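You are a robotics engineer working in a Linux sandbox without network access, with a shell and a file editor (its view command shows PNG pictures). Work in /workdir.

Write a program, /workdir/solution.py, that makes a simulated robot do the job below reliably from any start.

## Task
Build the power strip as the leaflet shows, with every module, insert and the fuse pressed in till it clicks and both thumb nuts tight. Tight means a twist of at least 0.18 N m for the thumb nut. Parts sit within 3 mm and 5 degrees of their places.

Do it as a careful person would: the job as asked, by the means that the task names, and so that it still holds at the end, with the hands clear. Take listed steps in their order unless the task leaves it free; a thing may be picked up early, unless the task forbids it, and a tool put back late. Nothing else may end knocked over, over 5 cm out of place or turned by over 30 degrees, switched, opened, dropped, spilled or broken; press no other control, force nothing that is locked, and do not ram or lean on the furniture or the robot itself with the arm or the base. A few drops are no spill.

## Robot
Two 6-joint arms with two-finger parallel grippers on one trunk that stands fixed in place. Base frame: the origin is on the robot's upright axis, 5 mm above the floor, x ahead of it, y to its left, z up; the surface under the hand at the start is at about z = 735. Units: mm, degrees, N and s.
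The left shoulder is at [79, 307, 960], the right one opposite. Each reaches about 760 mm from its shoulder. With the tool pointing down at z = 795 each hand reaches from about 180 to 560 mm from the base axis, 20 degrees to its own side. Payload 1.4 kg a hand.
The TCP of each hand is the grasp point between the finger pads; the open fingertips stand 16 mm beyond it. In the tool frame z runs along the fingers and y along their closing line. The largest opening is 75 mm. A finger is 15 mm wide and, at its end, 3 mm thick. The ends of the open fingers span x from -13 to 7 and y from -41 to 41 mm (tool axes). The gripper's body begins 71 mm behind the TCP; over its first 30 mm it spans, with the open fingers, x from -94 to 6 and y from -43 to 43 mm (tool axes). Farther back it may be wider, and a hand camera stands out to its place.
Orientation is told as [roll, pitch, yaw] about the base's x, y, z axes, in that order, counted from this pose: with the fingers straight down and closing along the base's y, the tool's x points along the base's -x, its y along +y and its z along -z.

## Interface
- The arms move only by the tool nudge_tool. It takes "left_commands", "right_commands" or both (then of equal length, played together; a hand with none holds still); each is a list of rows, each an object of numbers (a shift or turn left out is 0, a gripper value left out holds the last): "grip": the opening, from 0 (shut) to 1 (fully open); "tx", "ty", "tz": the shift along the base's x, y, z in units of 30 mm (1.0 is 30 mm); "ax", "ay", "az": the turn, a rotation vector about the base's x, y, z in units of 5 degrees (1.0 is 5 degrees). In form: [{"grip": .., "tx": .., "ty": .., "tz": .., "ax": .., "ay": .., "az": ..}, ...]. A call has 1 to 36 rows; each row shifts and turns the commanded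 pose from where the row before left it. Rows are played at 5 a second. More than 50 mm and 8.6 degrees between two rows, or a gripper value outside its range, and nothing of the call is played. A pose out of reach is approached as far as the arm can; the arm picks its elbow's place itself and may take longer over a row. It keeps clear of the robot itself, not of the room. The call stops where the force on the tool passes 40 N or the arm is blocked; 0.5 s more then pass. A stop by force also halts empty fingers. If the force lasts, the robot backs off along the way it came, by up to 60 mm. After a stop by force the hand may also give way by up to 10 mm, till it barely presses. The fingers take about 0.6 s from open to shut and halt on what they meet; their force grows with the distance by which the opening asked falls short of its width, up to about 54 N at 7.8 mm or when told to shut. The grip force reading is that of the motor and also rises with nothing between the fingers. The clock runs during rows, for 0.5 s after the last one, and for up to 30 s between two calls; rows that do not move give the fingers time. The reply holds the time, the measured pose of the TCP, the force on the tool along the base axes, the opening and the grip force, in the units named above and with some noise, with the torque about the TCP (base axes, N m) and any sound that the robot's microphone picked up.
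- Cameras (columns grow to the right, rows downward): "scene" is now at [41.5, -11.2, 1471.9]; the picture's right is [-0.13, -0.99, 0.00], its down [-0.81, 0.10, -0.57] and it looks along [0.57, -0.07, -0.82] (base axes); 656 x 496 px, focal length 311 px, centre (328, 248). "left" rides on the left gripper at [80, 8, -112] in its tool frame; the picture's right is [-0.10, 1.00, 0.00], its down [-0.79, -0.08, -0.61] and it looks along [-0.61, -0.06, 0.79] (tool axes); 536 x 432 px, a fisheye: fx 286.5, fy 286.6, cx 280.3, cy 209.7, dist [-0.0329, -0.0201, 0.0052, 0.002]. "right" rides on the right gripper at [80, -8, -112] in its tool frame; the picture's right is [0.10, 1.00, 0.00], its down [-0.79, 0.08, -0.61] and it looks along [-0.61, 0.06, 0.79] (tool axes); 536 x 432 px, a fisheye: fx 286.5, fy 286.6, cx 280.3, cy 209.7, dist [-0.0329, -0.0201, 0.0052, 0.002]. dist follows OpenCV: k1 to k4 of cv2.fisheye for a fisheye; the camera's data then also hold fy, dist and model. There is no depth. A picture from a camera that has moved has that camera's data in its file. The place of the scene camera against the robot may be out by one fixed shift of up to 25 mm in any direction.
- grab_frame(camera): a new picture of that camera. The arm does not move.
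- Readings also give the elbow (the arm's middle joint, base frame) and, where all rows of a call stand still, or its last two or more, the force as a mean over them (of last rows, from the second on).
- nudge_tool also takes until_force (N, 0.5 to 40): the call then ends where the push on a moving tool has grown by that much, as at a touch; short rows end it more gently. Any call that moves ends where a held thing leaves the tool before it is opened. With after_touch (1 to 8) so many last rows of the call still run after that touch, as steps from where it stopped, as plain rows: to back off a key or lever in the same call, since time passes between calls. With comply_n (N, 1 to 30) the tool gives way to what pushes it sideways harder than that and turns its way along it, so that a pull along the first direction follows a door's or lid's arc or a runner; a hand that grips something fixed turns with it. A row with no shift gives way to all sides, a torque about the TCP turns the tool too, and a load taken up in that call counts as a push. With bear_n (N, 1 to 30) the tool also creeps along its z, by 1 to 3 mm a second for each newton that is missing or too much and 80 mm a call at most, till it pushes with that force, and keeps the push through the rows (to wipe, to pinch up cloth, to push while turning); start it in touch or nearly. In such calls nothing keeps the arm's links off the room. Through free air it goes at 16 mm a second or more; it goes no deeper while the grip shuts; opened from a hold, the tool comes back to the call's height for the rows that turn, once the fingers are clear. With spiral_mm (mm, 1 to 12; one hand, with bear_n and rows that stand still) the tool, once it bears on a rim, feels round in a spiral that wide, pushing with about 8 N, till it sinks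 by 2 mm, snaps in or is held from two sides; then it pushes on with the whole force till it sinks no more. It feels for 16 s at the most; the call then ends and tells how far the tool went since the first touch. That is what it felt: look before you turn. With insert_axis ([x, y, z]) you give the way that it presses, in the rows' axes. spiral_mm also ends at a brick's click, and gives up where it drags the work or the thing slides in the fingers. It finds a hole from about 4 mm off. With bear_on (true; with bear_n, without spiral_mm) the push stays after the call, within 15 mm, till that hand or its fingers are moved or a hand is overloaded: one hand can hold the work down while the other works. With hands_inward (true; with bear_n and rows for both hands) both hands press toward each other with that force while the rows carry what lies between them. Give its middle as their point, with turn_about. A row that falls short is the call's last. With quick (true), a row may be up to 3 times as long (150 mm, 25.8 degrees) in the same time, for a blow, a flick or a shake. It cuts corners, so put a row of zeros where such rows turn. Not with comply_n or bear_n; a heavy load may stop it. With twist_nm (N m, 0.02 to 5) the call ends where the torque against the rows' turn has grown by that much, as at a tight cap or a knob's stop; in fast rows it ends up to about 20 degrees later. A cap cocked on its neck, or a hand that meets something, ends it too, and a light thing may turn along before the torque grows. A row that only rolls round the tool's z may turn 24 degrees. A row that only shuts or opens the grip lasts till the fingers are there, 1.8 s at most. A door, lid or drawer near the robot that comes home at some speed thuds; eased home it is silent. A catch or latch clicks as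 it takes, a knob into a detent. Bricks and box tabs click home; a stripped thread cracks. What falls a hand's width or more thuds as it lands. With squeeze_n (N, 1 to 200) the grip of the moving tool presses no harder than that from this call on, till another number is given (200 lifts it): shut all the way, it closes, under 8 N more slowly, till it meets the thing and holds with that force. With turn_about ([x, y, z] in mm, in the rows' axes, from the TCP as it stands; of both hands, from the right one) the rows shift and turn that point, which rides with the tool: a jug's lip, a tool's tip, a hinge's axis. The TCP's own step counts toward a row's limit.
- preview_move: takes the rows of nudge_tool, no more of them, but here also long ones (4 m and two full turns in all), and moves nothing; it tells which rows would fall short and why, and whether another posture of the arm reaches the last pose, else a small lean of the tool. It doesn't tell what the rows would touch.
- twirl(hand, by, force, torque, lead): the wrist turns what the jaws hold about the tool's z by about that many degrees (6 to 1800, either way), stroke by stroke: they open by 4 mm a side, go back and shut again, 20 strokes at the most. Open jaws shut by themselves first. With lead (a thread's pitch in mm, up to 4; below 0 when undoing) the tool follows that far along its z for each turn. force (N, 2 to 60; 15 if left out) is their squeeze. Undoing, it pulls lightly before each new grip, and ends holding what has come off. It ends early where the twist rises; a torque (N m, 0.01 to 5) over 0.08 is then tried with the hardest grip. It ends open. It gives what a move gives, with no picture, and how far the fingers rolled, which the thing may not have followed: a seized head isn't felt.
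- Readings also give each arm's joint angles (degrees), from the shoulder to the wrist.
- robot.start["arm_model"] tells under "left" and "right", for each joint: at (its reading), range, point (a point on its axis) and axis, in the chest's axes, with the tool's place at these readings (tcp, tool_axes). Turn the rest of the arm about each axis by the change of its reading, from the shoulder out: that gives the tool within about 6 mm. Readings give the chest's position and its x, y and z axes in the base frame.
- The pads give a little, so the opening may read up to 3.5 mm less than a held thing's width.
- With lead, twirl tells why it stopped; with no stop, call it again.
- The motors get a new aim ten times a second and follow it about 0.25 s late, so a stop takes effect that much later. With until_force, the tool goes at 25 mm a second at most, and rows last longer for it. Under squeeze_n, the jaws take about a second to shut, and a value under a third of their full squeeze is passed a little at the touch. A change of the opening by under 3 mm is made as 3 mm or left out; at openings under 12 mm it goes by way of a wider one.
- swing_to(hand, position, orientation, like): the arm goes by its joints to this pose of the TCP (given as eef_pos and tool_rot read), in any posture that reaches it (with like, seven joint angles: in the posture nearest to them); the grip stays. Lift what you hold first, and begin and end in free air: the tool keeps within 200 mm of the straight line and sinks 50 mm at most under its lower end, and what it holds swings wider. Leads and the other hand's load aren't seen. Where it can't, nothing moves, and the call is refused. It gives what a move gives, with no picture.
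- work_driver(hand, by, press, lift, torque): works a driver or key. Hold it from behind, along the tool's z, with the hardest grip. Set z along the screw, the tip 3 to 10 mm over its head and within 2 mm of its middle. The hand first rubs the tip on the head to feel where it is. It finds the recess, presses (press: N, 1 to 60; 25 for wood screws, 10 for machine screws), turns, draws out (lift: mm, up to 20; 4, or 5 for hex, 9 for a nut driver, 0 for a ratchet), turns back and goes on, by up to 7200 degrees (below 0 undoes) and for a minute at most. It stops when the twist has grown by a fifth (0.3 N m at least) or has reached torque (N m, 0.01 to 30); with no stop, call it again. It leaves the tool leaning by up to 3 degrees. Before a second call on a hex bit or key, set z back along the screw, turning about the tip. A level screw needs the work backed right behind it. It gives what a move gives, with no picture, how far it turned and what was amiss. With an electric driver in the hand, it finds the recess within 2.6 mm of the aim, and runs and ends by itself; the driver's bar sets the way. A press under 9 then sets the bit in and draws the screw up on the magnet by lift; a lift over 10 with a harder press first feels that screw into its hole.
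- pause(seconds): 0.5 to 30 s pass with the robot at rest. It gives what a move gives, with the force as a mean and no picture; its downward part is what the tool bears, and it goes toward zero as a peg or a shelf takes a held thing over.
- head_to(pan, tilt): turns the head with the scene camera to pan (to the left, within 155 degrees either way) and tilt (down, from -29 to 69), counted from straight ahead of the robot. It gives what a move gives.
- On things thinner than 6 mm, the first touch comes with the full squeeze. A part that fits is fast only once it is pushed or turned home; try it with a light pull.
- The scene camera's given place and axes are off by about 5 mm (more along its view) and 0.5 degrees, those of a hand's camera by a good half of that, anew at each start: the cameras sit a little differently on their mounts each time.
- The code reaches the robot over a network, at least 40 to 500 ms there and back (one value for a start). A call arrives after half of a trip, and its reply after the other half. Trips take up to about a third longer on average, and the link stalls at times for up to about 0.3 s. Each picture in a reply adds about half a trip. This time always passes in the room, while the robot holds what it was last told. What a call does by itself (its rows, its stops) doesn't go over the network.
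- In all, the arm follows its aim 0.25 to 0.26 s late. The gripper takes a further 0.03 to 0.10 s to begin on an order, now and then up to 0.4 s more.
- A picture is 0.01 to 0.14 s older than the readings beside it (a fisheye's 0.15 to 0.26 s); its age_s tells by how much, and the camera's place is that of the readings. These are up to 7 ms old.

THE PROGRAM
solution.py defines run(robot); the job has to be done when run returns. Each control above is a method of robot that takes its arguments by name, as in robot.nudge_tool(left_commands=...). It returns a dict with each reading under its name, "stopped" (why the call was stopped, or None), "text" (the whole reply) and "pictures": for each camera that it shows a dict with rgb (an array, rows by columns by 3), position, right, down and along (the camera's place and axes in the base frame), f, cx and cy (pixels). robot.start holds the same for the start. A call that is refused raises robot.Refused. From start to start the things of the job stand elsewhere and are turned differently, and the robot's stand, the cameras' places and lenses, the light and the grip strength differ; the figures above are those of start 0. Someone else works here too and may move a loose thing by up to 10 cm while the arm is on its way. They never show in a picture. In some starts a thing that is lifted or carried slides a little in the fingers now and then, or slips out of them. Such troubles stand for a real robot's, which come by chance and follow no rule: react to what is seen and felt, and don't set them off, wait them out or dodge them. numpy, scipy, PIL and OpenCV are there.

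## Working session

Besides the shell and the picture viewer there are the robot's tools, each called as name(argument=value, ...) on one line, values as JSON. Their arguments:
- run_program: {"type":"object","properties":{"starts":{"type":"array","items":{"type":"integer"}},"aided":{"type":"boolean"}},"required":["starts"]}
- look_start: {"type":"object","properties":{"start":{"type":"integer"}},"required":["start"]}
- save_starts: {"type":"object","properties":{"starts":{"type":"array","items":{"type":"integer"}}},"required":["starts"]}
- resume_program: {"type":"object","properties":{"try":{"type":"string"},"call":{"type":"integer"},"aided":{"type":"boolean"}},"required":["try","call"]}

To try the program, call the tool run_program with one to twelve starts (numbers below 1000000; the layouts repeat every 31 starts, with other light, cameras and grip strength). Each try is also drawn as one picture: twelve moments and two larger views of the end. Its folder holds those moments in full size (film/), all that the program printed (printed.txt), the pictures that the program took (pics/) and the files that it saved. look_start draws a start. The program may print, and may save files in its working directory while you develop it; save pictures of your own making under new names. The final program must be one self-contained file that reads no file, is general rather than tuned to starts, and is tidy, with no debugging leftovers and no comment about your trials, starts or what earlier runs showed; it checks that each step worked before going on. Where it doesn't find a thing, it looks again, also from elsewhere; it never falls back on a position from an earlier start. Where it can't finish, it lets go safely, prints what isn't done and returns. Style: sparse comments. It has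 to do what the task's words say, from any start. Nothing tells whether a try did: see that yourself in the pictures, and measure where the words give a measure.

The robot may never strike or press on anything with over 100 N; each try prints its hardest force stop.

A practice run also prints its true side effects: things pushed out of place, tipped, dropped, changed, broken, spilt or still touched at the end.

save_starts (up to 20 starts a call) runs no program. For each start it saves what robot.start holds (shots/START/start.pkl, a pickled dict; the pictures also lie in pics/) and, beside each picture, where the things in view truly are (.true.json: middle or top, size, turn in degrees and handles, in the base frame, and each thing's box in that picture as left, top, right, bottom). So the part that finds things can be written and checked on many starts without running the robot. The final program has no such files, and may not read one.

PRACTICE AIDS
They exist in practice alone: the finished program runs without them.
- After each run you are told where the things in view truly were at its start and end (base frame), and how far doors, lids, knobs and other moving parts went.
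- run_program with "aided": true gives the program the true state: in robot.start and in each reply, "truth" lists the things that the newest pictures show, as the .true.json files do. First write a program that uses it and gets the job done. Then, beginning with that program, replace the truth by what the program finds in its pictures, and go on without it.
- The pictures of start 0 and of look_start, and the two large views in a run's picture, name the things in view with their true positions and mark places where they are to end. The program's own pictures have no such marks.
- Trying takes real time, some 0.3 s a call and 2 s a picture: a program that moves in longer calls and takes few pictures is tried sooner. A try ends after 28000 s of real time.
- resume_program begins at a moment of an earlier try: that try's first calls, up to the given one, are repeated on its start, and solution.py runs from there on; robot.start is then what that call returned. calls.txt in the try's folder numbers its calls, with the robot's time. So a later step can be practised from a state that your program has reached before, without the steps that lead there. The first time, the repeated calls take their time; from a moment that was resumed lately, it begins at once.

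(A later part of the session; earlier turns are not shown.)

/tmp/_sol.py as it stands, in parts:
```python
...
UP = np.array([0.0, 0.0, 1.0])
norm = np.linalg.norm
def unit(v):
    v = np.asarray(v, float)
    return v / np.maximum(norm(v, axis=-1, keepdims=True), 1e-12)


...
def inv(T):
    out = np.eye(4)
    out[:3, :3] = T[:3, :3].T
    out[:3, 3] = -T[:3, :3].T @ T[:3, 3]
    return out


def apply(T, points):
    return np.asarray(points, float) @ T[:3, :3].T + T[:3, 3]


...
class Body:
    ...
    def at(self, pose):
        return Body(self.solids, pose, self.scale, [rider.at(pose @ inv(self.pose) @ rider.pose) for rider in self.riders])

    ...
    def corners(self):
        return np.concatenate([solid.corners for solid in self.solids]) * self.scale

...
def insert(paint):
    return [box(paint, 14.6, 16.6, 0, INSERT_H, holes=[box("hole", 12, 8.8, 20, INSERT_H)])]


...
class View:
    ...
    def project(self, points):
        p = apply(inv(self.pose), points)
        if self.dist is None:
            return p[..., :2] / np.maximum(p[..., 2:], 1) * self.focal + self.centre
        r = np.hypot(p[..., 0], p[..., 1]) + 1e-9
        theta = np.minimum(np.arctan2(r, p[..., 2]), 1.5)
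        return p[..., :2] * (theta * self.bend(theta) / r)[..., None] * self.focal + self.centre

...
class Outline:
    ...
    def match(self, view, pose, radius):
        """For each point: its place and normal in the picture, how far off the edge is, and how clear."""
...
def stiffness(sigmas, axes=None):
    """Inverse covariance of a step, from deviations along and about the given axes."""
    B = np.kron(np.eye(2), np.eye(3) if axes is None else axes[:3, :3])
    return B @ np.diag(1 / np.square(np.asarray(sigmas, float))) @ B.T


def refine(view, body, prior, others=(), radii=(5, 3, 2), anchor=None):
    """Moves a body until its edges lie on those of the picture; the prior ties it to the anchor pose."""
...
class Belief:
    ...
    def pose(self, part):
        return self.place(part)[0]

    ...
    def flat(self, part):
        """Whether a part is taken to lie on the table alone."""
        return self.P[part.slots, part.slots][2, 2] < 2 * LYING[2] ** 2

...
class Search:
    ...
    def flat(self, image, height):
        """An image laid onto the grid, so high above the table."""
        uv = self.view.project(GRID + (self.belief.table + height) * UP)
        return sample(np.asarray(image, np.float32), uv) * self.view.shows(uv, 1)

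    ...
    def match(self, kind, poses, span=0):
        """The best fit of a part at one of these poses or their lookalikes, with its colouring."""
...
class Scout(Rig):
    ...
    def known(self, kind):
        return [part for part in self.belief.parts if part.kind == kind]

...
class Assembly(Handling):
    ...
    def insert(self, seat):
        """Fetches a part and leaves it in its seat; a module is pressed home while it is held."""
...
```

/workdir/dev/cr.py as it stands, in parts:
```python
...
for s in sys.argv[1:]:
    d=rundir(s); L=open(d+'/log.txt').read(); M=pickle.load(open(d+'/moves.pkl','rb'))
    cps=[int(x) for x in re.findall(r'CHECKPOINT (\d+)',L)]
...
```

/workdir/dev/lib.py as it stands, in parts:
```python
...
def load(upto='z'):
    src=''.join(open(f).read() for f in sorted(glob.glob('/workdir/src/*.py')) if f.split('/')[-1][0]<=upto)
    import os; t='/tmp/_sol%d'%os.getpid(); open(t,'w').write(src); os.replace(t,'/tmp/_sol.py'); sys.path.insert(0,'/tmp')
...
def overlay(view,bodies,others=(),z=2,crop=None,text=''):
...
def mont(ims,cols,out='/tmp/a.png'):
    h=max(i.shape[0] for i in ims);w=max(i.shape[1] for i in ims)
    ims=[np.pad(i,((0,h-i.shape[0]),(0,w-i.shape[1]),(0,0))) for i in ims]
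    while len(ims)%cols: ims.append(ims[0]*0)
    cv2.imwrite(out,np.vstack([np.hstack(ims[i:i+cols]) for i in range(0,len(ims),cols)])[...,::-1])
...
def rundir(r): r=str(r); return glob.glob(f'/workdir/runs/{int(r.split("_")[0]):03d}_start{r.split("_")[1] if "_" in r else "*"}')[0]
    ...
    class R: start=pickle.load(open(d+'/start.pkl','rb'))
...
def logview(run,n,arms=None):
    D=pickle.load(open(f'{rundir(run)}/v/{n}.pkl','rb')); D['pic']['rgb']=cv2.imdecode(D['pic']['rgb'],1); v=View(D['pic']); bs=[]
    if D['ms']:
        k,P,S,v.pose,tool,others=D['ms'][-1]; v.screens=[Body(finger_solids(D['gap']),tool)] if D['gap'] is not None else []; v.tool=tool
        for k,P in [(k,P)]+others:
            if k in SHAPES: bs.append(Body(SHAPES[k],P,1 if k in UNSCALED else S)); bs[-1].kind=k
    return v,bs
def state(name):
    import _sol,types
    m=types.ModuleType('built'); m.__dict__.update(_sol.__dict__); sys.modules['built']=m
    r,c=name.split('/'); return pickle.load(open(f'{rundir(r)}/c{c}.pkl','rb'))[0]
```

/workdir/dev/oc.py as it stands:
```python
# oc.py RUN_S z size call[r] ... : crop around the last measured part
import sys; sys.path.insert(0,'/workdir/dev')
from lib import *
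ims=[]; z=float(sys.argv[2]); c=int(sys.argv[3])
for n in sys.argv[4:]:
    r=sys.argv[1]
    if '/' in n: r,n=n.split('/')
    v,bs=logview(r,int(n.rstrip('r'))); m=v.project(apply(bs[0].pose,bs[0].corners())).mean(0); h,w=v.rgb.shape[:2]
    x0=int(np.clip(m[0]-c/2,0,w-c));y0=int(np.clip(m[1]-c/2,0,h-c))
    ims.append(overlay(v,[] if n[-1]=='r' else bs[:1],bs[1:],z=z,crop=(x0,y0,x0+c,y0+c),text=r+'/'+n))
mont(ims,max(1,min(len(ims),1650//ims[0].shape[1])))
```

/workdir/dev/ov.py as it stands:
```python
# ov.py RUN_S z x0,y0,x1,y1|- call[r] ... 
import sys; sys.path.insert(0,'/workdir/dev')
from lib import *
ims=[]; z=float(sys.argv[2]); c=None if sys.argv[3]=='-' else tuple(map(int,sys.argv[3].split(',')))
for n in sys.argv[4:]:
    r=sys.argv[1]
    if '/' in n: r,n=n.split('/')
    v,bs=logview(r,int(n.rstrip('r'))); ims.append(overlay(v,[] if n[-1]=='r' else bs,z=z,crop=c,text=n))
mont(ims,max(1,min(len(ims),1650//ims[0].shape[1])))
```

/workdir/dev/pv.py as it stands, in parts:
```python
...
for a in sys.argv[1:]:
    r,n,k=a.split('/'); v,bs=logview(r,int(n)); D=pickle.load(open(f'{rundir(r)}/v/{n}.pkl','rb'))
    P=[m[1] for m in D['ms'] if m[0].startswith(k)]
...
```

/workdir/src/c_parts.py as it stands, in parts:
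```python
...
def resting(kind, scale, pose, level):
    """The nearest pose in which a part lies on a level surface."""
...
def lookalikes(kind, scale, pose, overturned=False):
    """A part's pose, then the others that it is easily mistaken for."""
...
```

View /tmp/b.png

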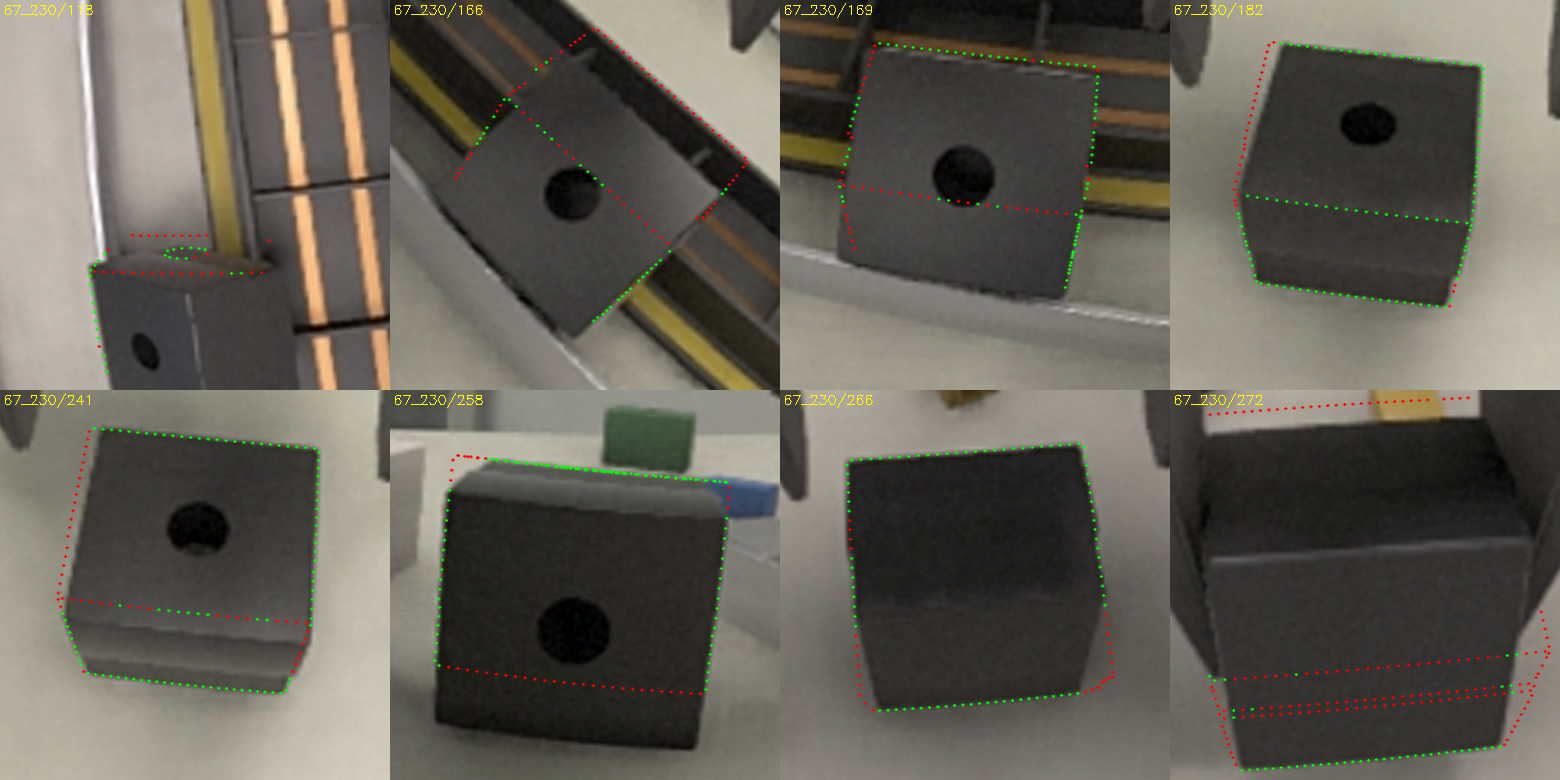

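```bash
cd /workdir && export OMP_NUM_THREADS=1 && ls runs/067_start225/v | sort -n | awk -F. '$1>500 && $1<700' | tr '\n' ' '; echo; ls runs/067_start232/v | sort -n | awk -F. '$1>600' | tr '\n' ' '; V=1 python dev/lg.py 067_225 518 572 | cut -c1-900; python - <<'E'
import sys; sys.path.insert(0,'dev')
from lib import *
for s in ('67_232/650','67_228/805'):
    j=state(s)
    print(type(j), j.keys() if isinstance(j,dict) else '')
E
```

```text
502.pkl 504.pkl 506.pkl 508.pkl 511.pkl 518.pkl 521.pkl 528.pkl 535.pkl 537.pkl 540.pkl 547.pkl 550.pkl 556.pkl 563.pkl 565.pkl 571.pkl 575.pkl 603.pkl 643.pkl 673.pkl 675.pkl 695.pkl 697.pkl 699.pkl 
603.pkl 616.pkl 619.pkl 624.pkl 628.pkl 631.pkl 633.pkl 635.pkl 642.pkl 644.pkl 646.pkl 648.pkl 650.pkl  @518 cha .87 294
518 take blue insert right at [313 -219 759] w 29.6 lean -1.9 -> 0 [544 -403 740] stage 23.5 @521 cha .79 385 [-.6 -1 -.7] @521 blu .95 40 [.1 -.4 .2] s1[-1 .2 -.6] gap 28.8 [-.1 -.5 -.2] @528 blu .90 39 [0 .7 .2] s1[-1.9 -.4 -1.1] @535 blu 1.00 59 [-.2 -2.5 -1.3] @537 cha .73 46 [-.3 -.5 -.2] @537 blu .83 69 [-1.5 -.4 .5]
537 take blue insert right at [544 -404 740] w 14.9 lean 12 -> 12 [544 -403 740] stage 20.7 @540 cha .48 41 BAD @540 blu .86 67 @540 blu .99 59
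TROUBLE 540 the blue insert lies otherwise than planned 540 recover @547 cha .86 289
547 take blue insert right at [515 -396 740] w 14.9 lean 12 -> 12 [389 -289 740] stage 21.8 @550 cha .60 33 [-.3 -.4 .1] @550 blu .99 81 [.6 0 .1] s1[-.3 1 .2] gap 14.3 [-.3 .2 -.2] @556 cha .82 525 [0 .7 -.1] @556 blu .99 53 s1[-.2 -.7 1] @563 cha .82 528 [-.8 .6 -.1] @563 blu 1.00 84 [.6 -1.4 -1.3]
563 take blue insert right at [389 -290 740] w 14.9 lean -30 -> 59.5 [465 -163 764] final 17 @565 cha .86 706 @565 blu 1.00 57 [-.5 -.7 -.4] s1[-.2 -.1 .4] gap 14 [-.5 .4 -.3] @571 cha .71 615 [.3 .5 .4] @571 dat .98 129 @571 blu 1.00 41
<class '_sol.Assembly'> 
<class '_sol.Assembly'> 
```

```bash
cd /workdir && export OMP_NUM_THREADS=1 && python dev/oc.py 67_225 4 100 535 537 540 550 563 565r 571r 699r; cp /tmp/a.png /tmp/b.png; python dev/ov.py 67_232 1.5 - 619 635; python - <<'E'
import sys; sys.path.insert(0,'dev')
from lib import *
np.set_printoptions(precision=2,suppress=True)
for s in ('67_232/650','67_228/805'):
    j=state(s); c=j.known('cover')[0]; print(j.belief.pose(c), j.belief.table, j.belief.flat(c)); print(inv(j.belief.pose(j.channel))@j.belief.pose(c))
E
```

```text
[[  0.1   -1.     0.   650.96]
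 [  1.     0.1    0.   -21.08]
 [ -0.    -0.     1.   739.01]
 [  0.     0.     0.     1.  ]] 739.0134396827664 True
[[ -1.     0.     0.    49.05]
 [ -0.    -1.     0.   174.54]
 [  0.     0.     1.    -0.05]
 [  0.     0.     0.     1.  ]]
[[  0.04  -1.    -0.   434.34]
 [  1.     0.04  -0.    78.25]
 [  0.    -0.     1.   728.38]
 [  0.     0.     0.     1.  ]] 728.3755069800112 False
[[ -1.    -0.04   0.     6.99]
 [  0.04  -1.     0.   -60.73]
 [  0.     0.     1.    -0.1 ]
 [  0.     0.     0.     1.  ]]
```

View /tmp/b.png

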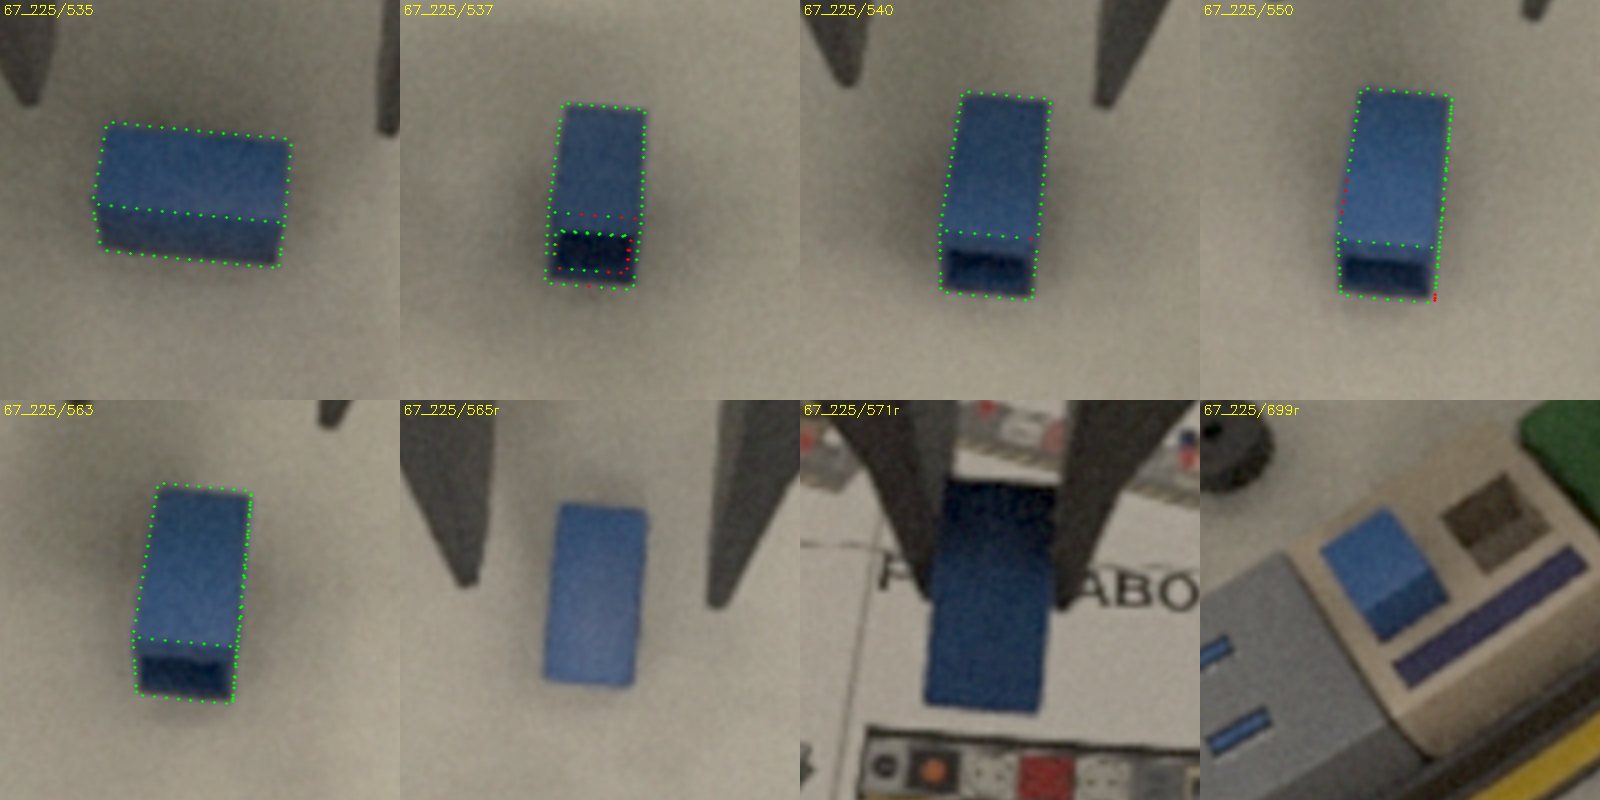

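View /tmp/a.png

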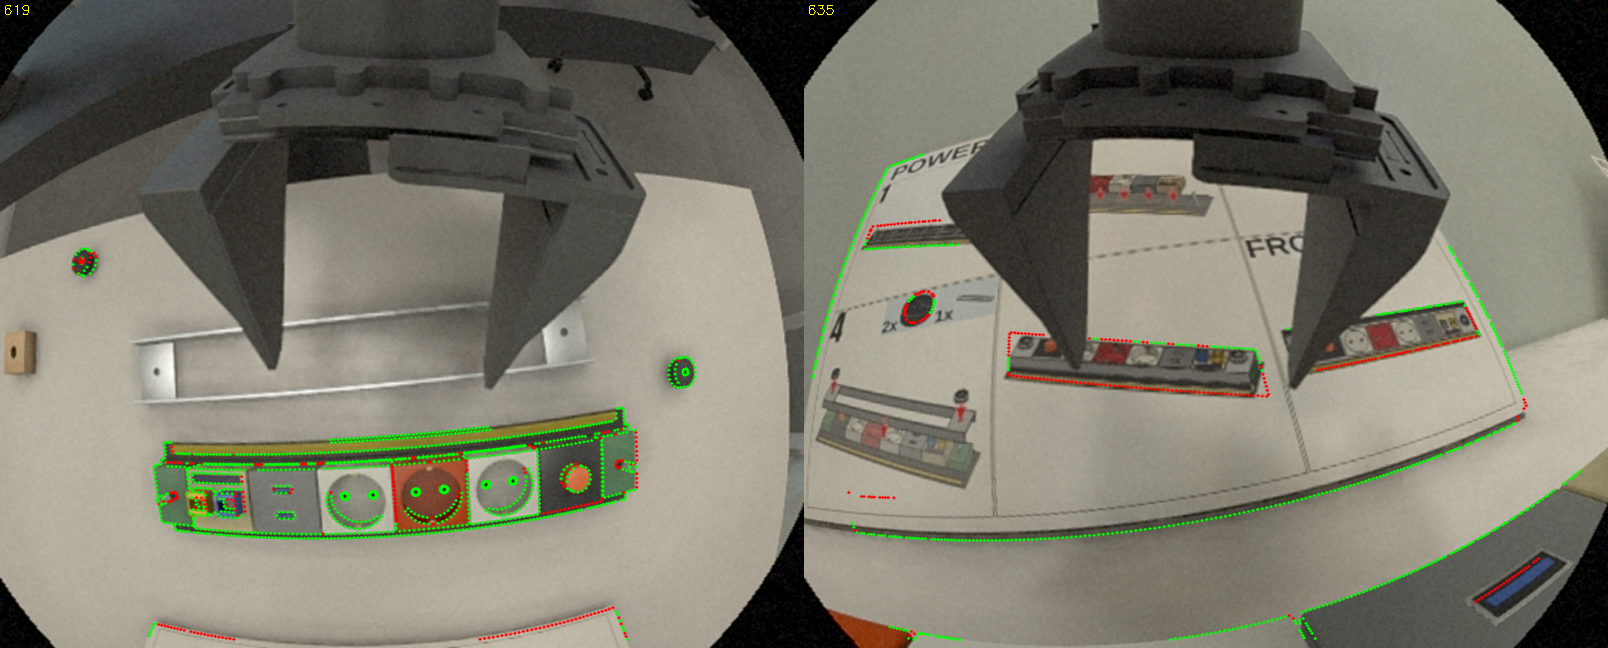

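```bash
cd /workdir && export OMP_NUM_THREADS=1 && sed -n '/^def twins/,$p' src/c_parts.py; grep -n "cover\|insert" src/c_parts.py | head -20; sed -n '/^class Fit/,/^def sweep/p' src/d_vision.py; cat dev/lib.py | sed -n 25,70p
```

```text
def twins(kind):
    """The turns that leave a part as it is."""
    return turn(2, np.arange(0, 360, 15 if kind in ROUND else 360 if kind in ("data module", "channel") else 180))


def rests(kind, scale):
    """The ways in which a part can lie with its middle over the origin: upright, on its sides, upside down."""
    if kind in ("channel", "cover"):
        return [np.eye(4)]
    sides = [turn(1, 81 if kind == "fuse" else 90)] + ([] if kind in ROUND else [turn(0, 90), turn(1, -90), turn(0, -90)])
    tilts = [np.eye(4), *sides, turn(1, 180)][:3 if kind == "end block" else None]
    corners = Body(SHAPES[kind], None, scale).corners()
    poses = [tilt @ shift(0, 0, -extent(kind)[2] * scale / 2) for tilt in tilts]
    return [raised(pose, -apply(pose, corners)[:, 2].min()) for pose in poses]


def resting(kind, scale, pose, level):
    """The nearest pose in which a part lies on a level surface."""
    poses = list(pose @ twins(kind))
    if kind == "end block":     # it is the same either way up
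        poses += list(poses @ shift(0, 0, BLOCK_H * scale) @ turn(1, 180))
    pose, rest = max(itertools.product(poses, rests(kind, scale)), key=lambda pair: round(pair[0][2, :3] @ pair[1][2, :3], 3))
    stand = pose @ inv(rest)
    return shift(*stand[:2, 3], level) @ turn(2, bearing(stand[:3, 0])) @ rest


def lookalikes(kind, scale, pose, overturned=False):
    """A part's pose, then the others that it is easily mistaken for."""
    size, middle = extent(kind), shift(0, 0, extent(kind)[2] * scale / 2)
    if kind == "cover":
        return pose @ shift(np.outer([0, -1, 1], [PLATE_LENGTH * scale, 0, 0]))
    flips = turn(1, (0, 90 if kind == "end block" else 180))[:1 + (overturned or pose[2, 2] < 0.9)]
    spins = turn(2, np.arange(0, 360 / len(twins(kind)), 90 if np.ptp(size[:2]) < 3 else 180))
    return pose @ middle @ (flips[:, None] @ spins).reshape(-1, 4, 4) @ inv(middle)


def middle_of(kind, scale, pose):
    return apply(pose, extent(kind)[2] * scale / 2 * UP)


def tumbles(kind, scale):
    """The ways in which a part can lie askew over the origin, a module with its face up."""
    leans = [np.eye(4)] + [yaw @ turn(1, lean) @ yaw.T for lean in (18, 36) for yaw in YAWS[::72 // lean]]
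    poses = []
    for rest in rests(kind, scale)[:1 if kind in MODULES else None:1 + (kind == "nut")]:
        middle = shift(middle_of(kind, scale, rest))
        yaws = YAWS[:len(YAWS) // (len(twins(kind)) if abs(rest[2, 2]) > 0.9 else 1 if kind in ROUND else 2)]
        poses += [middle @ lean @ yaws @ inv(middle) @ rest for lean in leans]
    return np.concatenate(poses)


def finger_solids(gap):
    """The gripper as its own camera sees it, in the tool frame."""
    tip = [(7, 0, 16), (7, 2.5, 16), (-5, 0, 16), (-5, 2.5, 16), (7, 0.3, -9), (7, 7, -9), (-26, 0.3, -9), (-26, 7, -9)]
    root = tip[4:] + [(7, 27, -51), (7, 27, -71), (7, 3, -71), (-60, 1, -49), (-94, 1, -62), (-94, 27, -62), (-94, 1, -71)]
    solids = [wedge("finger", list(itertools.product((-94, 8), (-45, 45), (-200, -63))))]
    for s in (-1, 1):
        for corners, lines in ((tip, [(0, 1), (0, 2), (1, 5), (2, 6)]), (root, [])):
            solids.append(wedge("finger", [(x, s * (gap / 2 + y), z) for x, y, z in corners], lines))
    return solids


18:def insert(paint):
33:    "cover": [solid for s in (-1, 1) for solid in (
44:    "blue insert": insert("blue"),
45:    "yellow insert": insert("yellow"),
68:    if kind in ("channel", "cover"):
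90:    if kind == "cover":
class Fit:
    pose: np.ndarray
    expected: float = 0.0       # how many edge points should show
    count: float = 0.0          # how many were found
    info: np.ndarray = None     # inverse covariance of a step of the pose, from the picture alone
    good: bool = False
    colour: float = 0.0

    @property
    def share(self):
        return self.count / max(self.expected, 12)

    @property
    def merit(self):
        return self.count - 0.7 * (self.expected - self.count)


def stiffness(sigmas, axes=None):
    """Inverse covariance of a step, from deviations along and about the given axes."""
    B = np.kron(np.eye(2), np.eye(3) if axes is None else axes[:3, :3])
    return B @ np.diag(1 / np.square(np.asarray(sigmas, float))) @ B.T


def refine(view, body, prior, others=(), radii=(5, 3, 2), anchor=None):
    """Moves a body until its edges lie on those of the picture; the prior ties it to the anchor pose."""
    pose, anchor = body.pose, body.pose if anchor is None else anchor
    fit = Fit(pose)
    for radius in radii:
        outline = Outline(view, body.at(pose), others)
        if len(outline.points) < 6:
            return Fit(pose)
        trust = min(1.0, 30 / outline.weight.sum())
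        for _ in range(2):
            uv, across, gap, clear = outline.match(view, pose, radius)
            goal = uv + across * gap[:, None]
            for tolerance in (0.5 * radius, 0.3 * radius, 0.2 * radius):
                world = apply(pose, outline.points)
                here = view.project(world)
                miss = ((goal - here) * across).sum(1)
                pull = np.stack([((view.project(world + 0.1 * e) - here) * across).sum(1) * 10 for e in np.eye(3)], 1)
                J = np.c_[pull, np.radians(np.cross(world - pose[:3, 3], pull))]
                w = trust * outline.weight * clear / (1 + (miss / tolerance) ** 2) ** 2
                info = J.T @ (J * w[:, None])
                pose = moved(pose, np.linalg.solve(info + prior, J.T @ (w * miss) + prior @ offset(pose, anchor)))
        fit = Fit(pose, outline.weight.sum(), outline.weight @ (clear * (np.abs(miss) < outline.slack)), info)
    return fit


def sweep(view, body, span, others=(), heights=(0,), turns=(0,), grain=2.2):
    h=max(i.shape[0] for i in ims);w=max(i.shape[1] for i in ims)
    ims=[np.pad(i,((0,h-i.shape[0]),(0,w-i.shape[1]),(0,0))) for i in ims]
    while len(ims)%cols: ims.append(ims[0]*0)
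    cv2.imwrite(out,np.vstack([np.hstack(ims[i:i+cols]) for i in range(0,len(ims),cols)])[...,::-1])
def toolpose(l,h):
    T=shift(l[h+'_eef_pos']); T[:3,:3]=Rotation.from_euler('xyz',l[h+'_tool_rot'],degrees=True).as_matrix()@np.diag([-1.,1,-1]); return T
def oldlog(n):
    L=pickle.load(open(glob.glob(f'/workdir/runs/{n:03d}_*/log.pkl')[0],'rb')); return L[0] if isinstance(L,tuple) else L
def rundir(r): r=str(r); return glob.glob(f'/workdir/runs/{int(r.split("_")[0]):03d}_start{r.split("_")[1] if "_" in r else "*"}')[0]
def getview(d,n,arms):
    D=pickle.load(open(f'{d}/v/{n}.pkl','rb')); D['pic']['rgb']=cv2.imdecode(D['pic']['rgb'],1); a=None
    if D['pic']['arm']: nm,q,aim=D['pic']['arm']; a=arms[nm=='right']; a.q,a.aim,a.gap=q,aim,D['gap']
    return View(D['pic'],a),D
def views(d): return sorted(int(f.split('/')[-1][:-4]) for f in glob.glob(d+'/v/*.pkl'))
def fresh(d):
    class R: start=pickle.load(open(d+'/start.pkl','rb'))
    return Rig(R)
def logview(run,n,arms=None):
    D=pickle.load(open(f'{rundir(run)}/v/{n}.pkl','rb')); D['pic']['rgb']=cv2.imdecode(D['pic']['rgb'],1); v=View(D['pic']); bs=[]
    if D['ms']:
        k,P,S,v.pose,tool,others=D['ms'][-1]; v.screens=[Body(finger_solids(D['gap']),tool)] if D['gap'] is not None else []; v.tool=tool
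        for k,P in [(k,P)]+others:
            if k in SHAPES: bs.append(Body(SHAPES[k],P,1 if k in UNSCALED else S)); bs[-1].kind=k
    return v,bs
def state(name):
    import _sol,types
    m=types.ModuleType('built'); m.__dict__.update(_sol.__dict__); sys.modules['built']=m
    r,c=name.split('/'); return pickle.load(open(f'{rundir(r)}/c{c}.pkl','rb'))[0]
```

```bash
cd /workdir && export OMP_NUM_THREADS=1 && sed -n 1,58p src/c_parts.py; cat > /tmp/t1.py <<'E'
import sys; sys.path.insert(0,'/workdir/dev')
from lib import *
ims=[]
for n in (537,540,550,563):
    v,bs=logview('67_225',n); b=bs[0]; tb=min(apply(b.pose,b.corners())[:,2])
    for P in lookalikes(b.kind,b.scale,b.pose,True):
        f=refine(v,b.at(resting(b.kind,b.scale,P,tb)),stiffness([3,3,1,.3,.3,2]),bs[1:],(4,2))
        print(n,'%.0f/%.0f %.1f'%(f.count,f.expected,f.merit),end=' | ')
        m=v.project(apply(b.pose,b.corners())).mean(0).astype(int)
        ims.append(overlay(v,[b.at(f.pose)],bs[1:],z=5,crop=(m[0]-20,m[1]-32,m[0]+20,m[1]+32),text=str(n)))
    print()
mont(ims,8)
E
python /tmp/t1.py
```

```text
# ---------------------------------------------------------------- the kit, at nominal size
# Each part has its origin under its middle. On the strip x runs from the fuse to the data module,
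# and the yellow stripe lies towards -y.

FLOOR, WALL_TOP, STUD_TOP, STUD_X, BAY = 6.0, 19.4, 55.6, 162.0, 48.0
MODULE_H, BLOCK_H, INSERT_H, NUT_H, COVER_H = 36.0, 30.0, 29.0, 15.0, 20.7
PLATE, PLATE_LENGTH, POCKET_X = 4.0, 35.5, 11.15


def module(paint, *holes):
    return [box(paint, 47, 45, 11, MODULE_H, holes=holes), box(paint, 44.8, 44.9, 0, 11)]


def mains(paint):
    return module(paint, rod(paint, 38.7, 20, MODULE_H)) + [rod("hole", 4.9, 20, 20.1, x=x) for x in (-9.6, 9.6)]


def insert(paint):
    return [box(paint, 14.6, 16.6, 0, INSERT_H, holes=[box("hole", 12, 8.8, 20, INSERT_H)])]


def drawing(x, y, slant):
    corners = [(x + u, y + v + slant * u, z) for z in (0.1, 0) for u, v in ((-59, -12), (59, -12), (59, 12), (-59, 12))]
    return wedge("dark", corners, [(0, 1), (1, 2), (2, 3), (3, 0)])


SHAPES = {
    "channel": [box("black", 368, 75.7, 2.1, FLOOR), box("stripe", 352.7, 7.2, FLOOR, FLOOR + 0.1, y=-32.4)]
    + [box("black", 1.9, 46.4, FLOOR, 14.1, x=k * BAY) for k in range(-3, 4)]
    + [solid for s in (-1, 1) for solid in (
        box("black", 360, 2.45, FLOOR, WALL_TOP, y=24.4 * s), box("copper", 287, 4.25, FLOOR, FLOOR + 0.1, y=9 * s),
        rod("metal", 5, FLOOR, 41, x=STUD_X * s), rod("metal", 6, 41, STUD_TOP, x=STUD_X * s))],
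    "cover": [solid for s in (-1, 1) for solid in (
        box("metal", 360, 2.2, 0, COVER_H, y=24.9 * s),
        box("metal", PLATE_LENGTH, 47.6, COVER_H - PLATE, COVER_H, x=162.25 * s,
            holes=[rod("hole", 6.9, COVER_H - PLATE, COVER_H, x=STUD_X * s)]))],
    "fuse module": module("dark", rod("hole", 12.6, 16, MODULE_H)),
    "white module": mains("white"),
    "red module": mains("red"),
    "charger": module("grey") + [box("slot", 12.6, 4.8, MODULE_H, MODULE_H + 0.1, y=y) for y in (-9.1, 9.1)],
    "data module": module("beige", *(box("beige", 15.4, 17.4, 20, MODULE_H, x=POCKET_X * s) for s in (-1, 1)))
    + [box("label", 38.6, 7, MODULE_H, MODULE_H + 0.2, y=-16.1)],
    "end block": [box("green", 30, 45, 0, BLOCK_H, holes=[rod("hole", 6.8, 0, BLOCK_H)])],
    "blue insert": insert("blue"),
    "yellow insert": insert("yellow"),
    "fuse": [rod("orange", 17.5, 20.3, 31.4), rod("cream", 12, 5.1, 20.3), rod("metal", 11.4, 0.4, 5.1)],
    "nut": [rod("dark", 24.9, 5, NUT_H, holes=[rod("dark", 6, 5, NUT_H)]), rod("dark", 13, 0, 5, holes=[rod("hole", 6, 0, 4)])],
    "leaflet": [box("metal", 420, 300, -4, 0, y=159), drawing(135.5, 71.5, 0), drawing(0, 78, -0.25),
                drawing(-134, 197, -0.25), rod("dark", 22, 0, 0.1, x=-121, y=133)],
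}
UNSCALED, ROUND = ("fingers", "leaflet"), ("fuse", "nut")
MODULES = ("fuse module", "white module", "red module", "white module", "charger", "data module")
LEAFLET_LEAN = 60
YAWS = turn(2, np.arange(0, 360, 15))


def extent(kind):
    return np.ptp(Body(SHAPES[kind], None).corners(), axis=0)
537 69/84 58.4 | 537 25/78 -12.5 | 537 54/56 52.6 | 537 27/57 5.6 | 
540 60/60 60.1 | 540 40/62 25.4 | 540 65/79 55.4 | 540 35/70 11.1 | 
550 82/82 82.1 | 550 39/60 24.8 | 550 87/100 78.0 | 550 34/68 10.9 | 
563 85/85 84.6 | 563 63/85 47.6 | 563 86/104 73.0 | 563 55/91 29.6 | 
```

View /tmp/a.png

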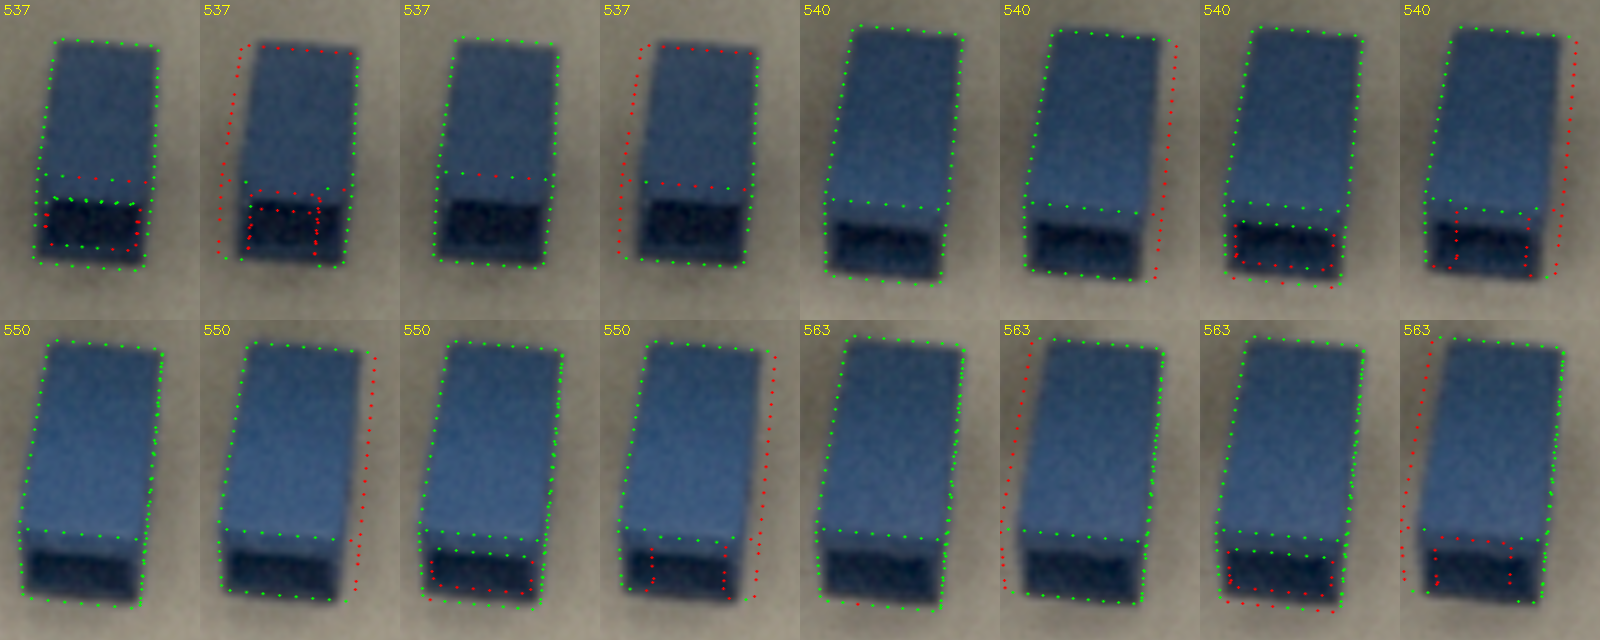

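```bash
cd /workdir && export OMP_NUM_THREADS=1 && cat > /tmp/t2.py <<'E'
import sys,re; sys.path.insert(0,'/workdir/dev')
from lib import *
L=[]
for d in sorted(glob.glob('/workdir/runs/06[0147]_start*')):
    r=d.split('/')[-1].replace('start','')
    for l in open(d+'/log.txt'):
        m=re.match(r'\s*see (\d+) (blue|yellow) insert',l)
        if m: L.append((r,int(m[1])))
L=sorted(set(L)); out=[]
for r,n in L:
    try: D=pickle.load(open(f'{rundir(r)}/v/{n}.pkl','rb'))
    except Exception: continue
    k,P,S,vp,tool,others=D['ms'][-1]
    if 'insert' not in k: continue
    top=apply(P,29*S*UP); c=P[:3,2]@unit(vp[:3,3]-top)
    out.append((r,n,k,c,norm(vp[:3,3]-top),P[2,:3]))
pickle.dump(out,open('/tmp/ins.pkl','wb')); print(len(out))
ims=[]
for r,n,k,c,dist,up in sorted([o for o in out if o[3]>.72 and o[4]<215],key=lambda o:-o[3]/o[4])[:32]:
    v,bs=logview(r,n); b=bs[0]
    g=np.stack(np.meshgrid(np.linspace(-12,12,192),np.linspace(12,-12,192)),-1); pts=np.concatenate([g,np.full((192,192,1),29.)],-1)*b.scale
    uv=v.project(apply(b.pose,pts.reshape(-1,3))).reshape(192,192,2).astype(np.float32)
    im=cv2.remap(v.rgb.astype(np.uint8),uv[...,0],uv[...,1],cv2.INTER_CUBIC).copy()
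    for w,h in ((14.6,16.6),(12,8.8)):
        for sx in (-1,1):
            for sy in (-1,1): cv2.circle(im,(int(96+sx*w*4),int(96+sy*h*4)),1,(255,0,0),-1)
    cv2.putText(im,f'{r}/{n} {up[2]:.0f}',(2,12),0,.4,(255,255,0)); ims.append(im)
mont(ims,8)
E
python /tmp/t2.py
```

```text
934
```

View /tmp/a.png

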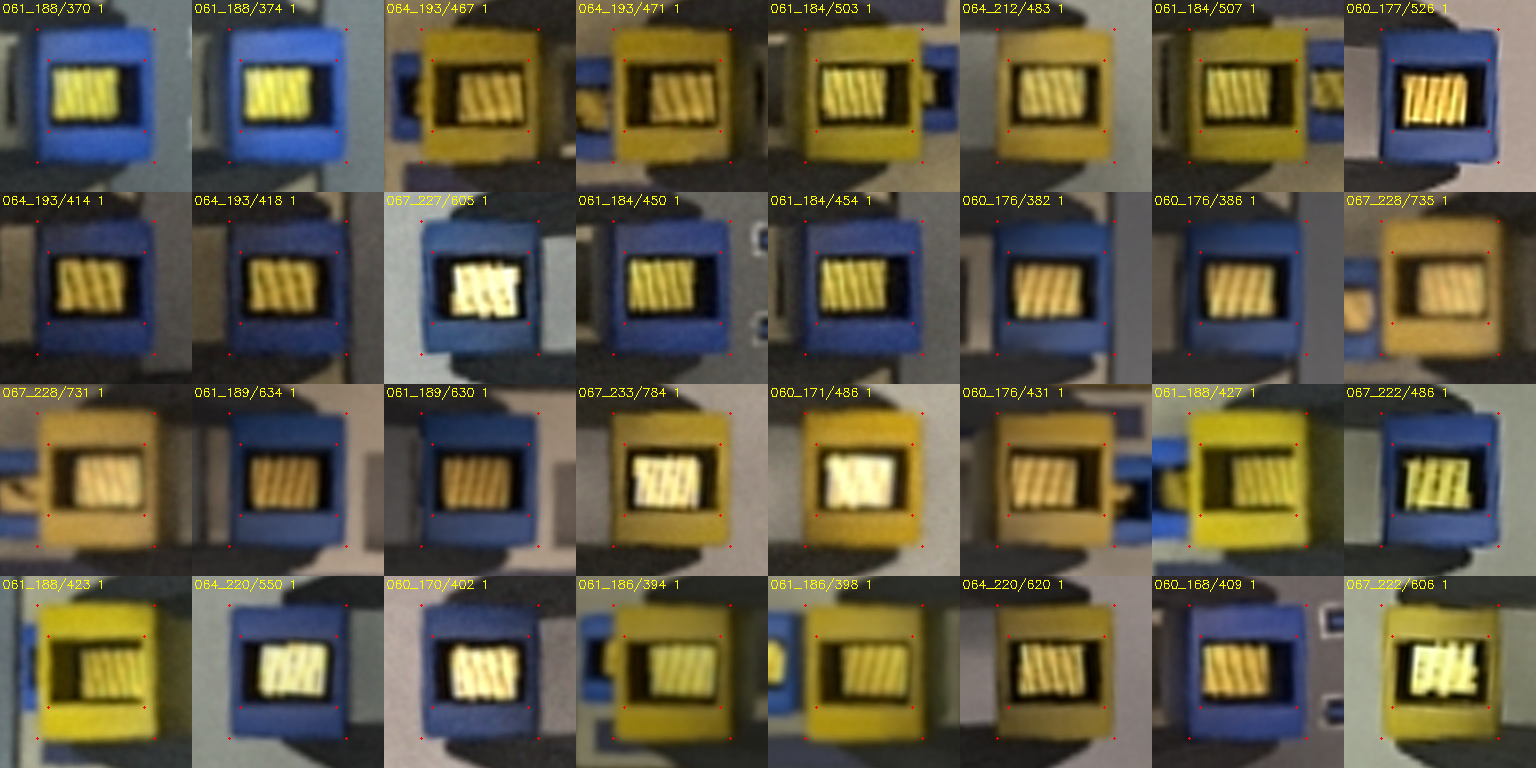

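```bash
cd /workdir && export OMP_NUM_THREADS=1 && sed -n '/^class Outline/,/^@dataclass/p' src/d_vision.py; grep -n -A8 "^PAINT\|^TONE" src/*.py | head -30; cat > /tmp/t3.py <<'E'
import sys,re; sys.path.insert(0,'/workdir/dev')
from lib import *
out=pickle.load(open('/tmp/ins.pkl','rb')); R=[]
for r,n,k,c,dist,up in out:
    if abs(up[2])>.2: continue
    v,bs=logview(r,n); b=bs[0]; tb=min(apply(b.pose,b.corners())[:,2])
    if v.tool is not None and norm(v.tool[:3,3]-b.pose[:3,3])<45: continue
    Ps=lookalikes(b.kind,b.scale,b.pose,True)
    f=[refine(v,b.at(P),stiffness([3,3,1,.3,.3,2]),bs[1:],(4,2)) for P in Ps[[0,2]]]
    if r=='067_225' and 540<=n<=570: f=f[::-1]; c=-c
    if f[0].share>.6: R.append((r,n,k[0],c,dist,abs(up[0])>.7,f[0].count,f[0].expected,f[1].count,f[1].expected,f[0].merit-f[1].merit))
for wide in (True,False):
  for lo,hi in ((.55,1),(.3,.55),(0,.3),(-.3,0),(-.55,-.3),(-1,-.55)):
    S=sorted([x for x in R if x[5]==wide and lo<x[3]<=hi],key=lambda x:x[-1])
    if S: print(wide,lo,hi,len(S),np.round(np.percentile([x[-1] for x in S],[0,5,25,50,100]),1),[(x[0],x[1],x[2],round(x[-1])) for x in S[:4] if x[-1]<-1])
E
python /tmp/t3.py
```

```text
class Outline:
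    """The edges of a body that a view should show, with the step of colour expected across each."""

    def __init__(self, view, body, others=(), pitch=3.0):
        lo, hi = body.bounds()
        nearest = np.clip(apply(inv(body.pose), view.eye), lo, hi)
        distance = norm(apply(body.pose, nearest) - view.eye) + 15
        spacing = pitch * distance / view.focal[0]
        points, tangents = body.edges(view.eye, spacing)
        uv, across = self.lay(view, body.pose, points, tangents)
        apart = norm(view.project(apply(body.pose, points + spacing * tangents)) - uv, axis=1) / pitch
        keep = view.shows(uv) & (np.diff(np.cumsum(np.minimum(1.3 * apart, 1)) // 1, prepend=0) > 0)
        points, tangents, uv, across = points[keep], tangents[keep], uv[keep], across[keep]
        reach = norm(apply(body.pose, points) - view.eye, axis=1)
        steps = np.array([0, -0.4, 0.4, -2.0, 2.0, -5.0, 5.0])
        rays = view.rays(uv + steps[:, None, None] * across).reshape(-1, 3)
        depth, normal, paint, owner = (a.reshape((7, len(uv)) + a.shape[1:])
                                       for a in cast([body, *others, *view.screens], view.eye, rays))
        depth = np.minimum(depth, 1e4)
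        tone = PAINT_RGB[paint] * (0.8 + 0.2 * normal[..., 2:]) @ OPPONENT.T

        def differ(i, j):
            return (paint[i] != paint[j]) | ((normal[i] * normal[j]).sum(1) < 0.7)

        step, wide = tone[2] - tone[1], tone[4] - tone[3]
        strong = np.minimum(norm(wide, axis=1), norm(step, axis=1)) > 0.165 * (tone[1] + tone[2])[:, 0]
        shaded = (paint[1] == paint[2]) & (paint[1] != METAL) & (np.abs(normal[1, :, 2] - normal[2, :, 2]) > 0.7)
        shaded &= reach > 210    # nearer things lie in the hand's shadow
        cliff = np.abs(depth[1] - depth[2]) > 0.08 * reach
        keep = (depth[0] > reach - 0.6) & (differ(1, 2) | cliff) & ~((paint == FINGER) & (owner > 0)).any(0)
        keep &= norm(tone[3] - tone[1], axis=1) + norm(tone[4] - tone[2], axis=1) < 0.7 * norm(step, axis=1) + 8
        keep &= strong | ~(differ(1, 3) | differ(2, 4))
        self.points, self.tangents = points[keep], tangents[keep]
        self.expected = (unit(step) * (strong | shaded)[:, None])[keep]
        self.faintest = np.where(strong, 2.0, 1.0)[keep]
        murky = (paint[1:3] == SOOTY[:, None, None]).any(1).all(0)
        self.weight = np.where(murky, 0.3, np.where(strong, 1.0, 0.45))[keep]
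        if body.solids is SHAPES["cover"]:      # its long rails don't tell where it ends
            self.weight *= np.where(np.abs(self.tangents[:, 0]) < 0.99, 2.5, 0.8)
        if body.solids is SHAPES["fuse module"]:    # on the channel, little but its hole stands out
            self.weight *= np.where(norm(self.points - MODULE_H * body.scale * UP, axis=1) < 8, 5, 1)
        self.slack = np.hypot(0.8, 0.45 * view.focal[0] / reach)[keep]

    @staticmethod
    def lay(view, pose, points, tangents):
        uv = view.project(apply(pose, points))
        along = unit(view.project(apply(pose, points + 0.2 * tangents)) - uv)
        return uv, along[..., ::-1] * [1, -1]

    def profile(self, view, uv, across, steps):
        """Edge strength (about 1 is the faintest that counts) at so many pixels beside each point."""
        spots = uv[:, None] + steps[:, None] * across[:, None]
        along, d = across[:, None, ::-1] * [1.2, -1.2], 0.7 * across[:, None]
        before, after = (sum(sample(view.tones, spots + k * along + s * d) for k in (-1, 0, 1)) / 3 for s in (-1, 1))
        strength = norm(after - before, axis=-1)
        agreement = ((after - before) * self.expected[:, None]).sum(-1)
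        known = self.expected.any(1)[:, None]
        strength = np.where(known, np.clip(2 * agreement, 0, strength), strength)
        level = (after + before)[..., 0].mean(1, keepdims=True) / 2
        return strength / ((1.2 + 0.008 * level) * self.faintest[:, None])

    def match(self, view, pose, radius):
        """For each point: its place and normal in the picture, how far off the edge is, and how clear."""
        uv, across = self.lay(view, pose, self.points, self.tangents)
        steps = np.arange(-radius - 0.5, radius + 0.51, 0.5)
        s = self.profile(view, uv, across, steps)
        a, b, c = s[:, :-2], s[:, 1:-1], s[:, 2:]
        merit = np.where((b >= a) & (b > c), b / (b + 3), 0) * np.exp(-0.6 * (steps[1:-1] / radius) ** 2)
        i, j = np.arange(len(uv)), merit.argmax(1)
        a, b, c = a[i, j], b[i, j], c[i, j]
        gap = steps[j + 1] + 0.25 * (a - c) / np.minimum(a - 2 * b + c, -1e-6)
        clear = np.where(merit[i, j] > 0, np.clip(b - 0.6, 0, 1.2) / 1.2, 0)
        return uv, across, np.where(clear > 0, gap, 0), clear


@dataclass
src/b_shapes.py:4:PAINT = {
src/b_shapes.py-5-    "table": (130, 130, 130), "black": (36, 36, 38), "hole": (14, 14, 14), "dark": (48, 48, 50),
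src/b_shapes.py-6-    "copper": (150, 90, 45), "stripe": (135, 115, 25), "white": (150, 150, 152), "red": (140, 35, 35),
src/b_shapes.py-7-    "grey": (112, 116, 124), "beige": (145, 130, 105), "label": (45, 40, 80), "green": (35, 85, 50),
src/b_shapes.py-8-    "blue": (35, 70, 135), "yellow": (155, 120, 20), "orange": (160, 72, 15), "cream": (145, 142, 128),
src/b_shapes.py-9-    "slot": (25, 35, 60), "finger": (40, 40, 40), "metal": None,
src/b_shapes.py-10-}
src/b_shapes.py:11:PAINT_NAMES = list(PAINT)
src/b_shapes.py:12:PAINT_RGB = np.array([PAINT[name] or (130, 130, 135) for name in PAINT_NAMES], float)
src/b_shapes.py-13-FINGER, METAL = PAINT_NAMES.index("finger"), PAINT_NAMES.index("metal")
src/b_shapes.py-14-SOOTY = np.array([PAINT_NAMES.index("black"), PAINT_NAMES.index("dark")])     # often not to be told apart
src/b_shapes.py-15-
src/b_shapes.py-16-
src/b_shapes.py-17-class Solid:
src/b_shapes.py-18-    """A convex body: half-spaces, at most one cylinder along z, and the holes cut from it."""
src/b_shapes.py-19-
src/b_shapes.py-20-    def __init__(self, paint, planes, lines, corners, tube=None, holes=()):
True 0.55 1 153 [-1.5  3.1  8.9 12.3 27.8] [('067_227', 767, 'y', -2), ('067_227', 775, 'y', -1)]
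True 0.3 0.55 62 [-2.9  0.5  3.9  4.7 20.7] [('064_212', 365, 'b', -3), ('061_187', 383, 'b', -1)]
True 0 0.3 29 [-1.1  1.   3.   5.2 11.6] [('067_226', 77, 'y', -1)]
True -0.3 0 38 [-1.  -1.   0.   0.   6.1] [('064_193', 390, 'b', -1), ('064_193', 404, 'b', -1), ('061_183', 377, 'b', -1), ('061_183', 391, 'b', -1)]
True -0.55 -0.3 41 [-2.3  0.6  3.9  6.  11.6] [('067_225', 798, 'y', -2)]
True -1 -0.55 74 [-4.6  4.2  7.8 12.1 25.6] [('067_222', 514, 'b', -5)]
False 0.55 1 13 [-14.8 -13.9  -4.1   6.6  28.1] [('067_222', 645, 'y', -15), ('067_225', 563, 'b', -13), ('067_225', 540, 'b', -5), ('067_225', 550, 'b', -4)]
False 0.3 0.55 3 [-17.2 -15.4  -8.3   0.6  15.2] [('067_225', 829, 'y', -17)]
False 0 0.3 8 [ 1.   2.2  4.8  7.6 16. ] []
False -0.3 0 19 [-1.  -1.  -1.   0.   7.8] [('067_229', 72, 'b', -1), ('064_212', 388, 'b', -1), ('067_223', 676, 'b', -1), ('067_225', 521, 'b', -1)]
False -0.55 -0.3 9 [ 2.9  3.2  8.1  8.6 15.3] []
False -1 -0.55 16 [-0.3  3.7 13.2 15.4 19.2] []
```

```bash
cd /workdir && export OMP_NUM_THREADS=1 && python dev/oc.py 67_225 4 80 67_222/645r 67_225/829r 67_227/767r 67_227/775r 64_212/365r 61_187/383r 67_222/514r 67_225/798r 67_222/645 67_225/829
```

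```text
(no output)
```

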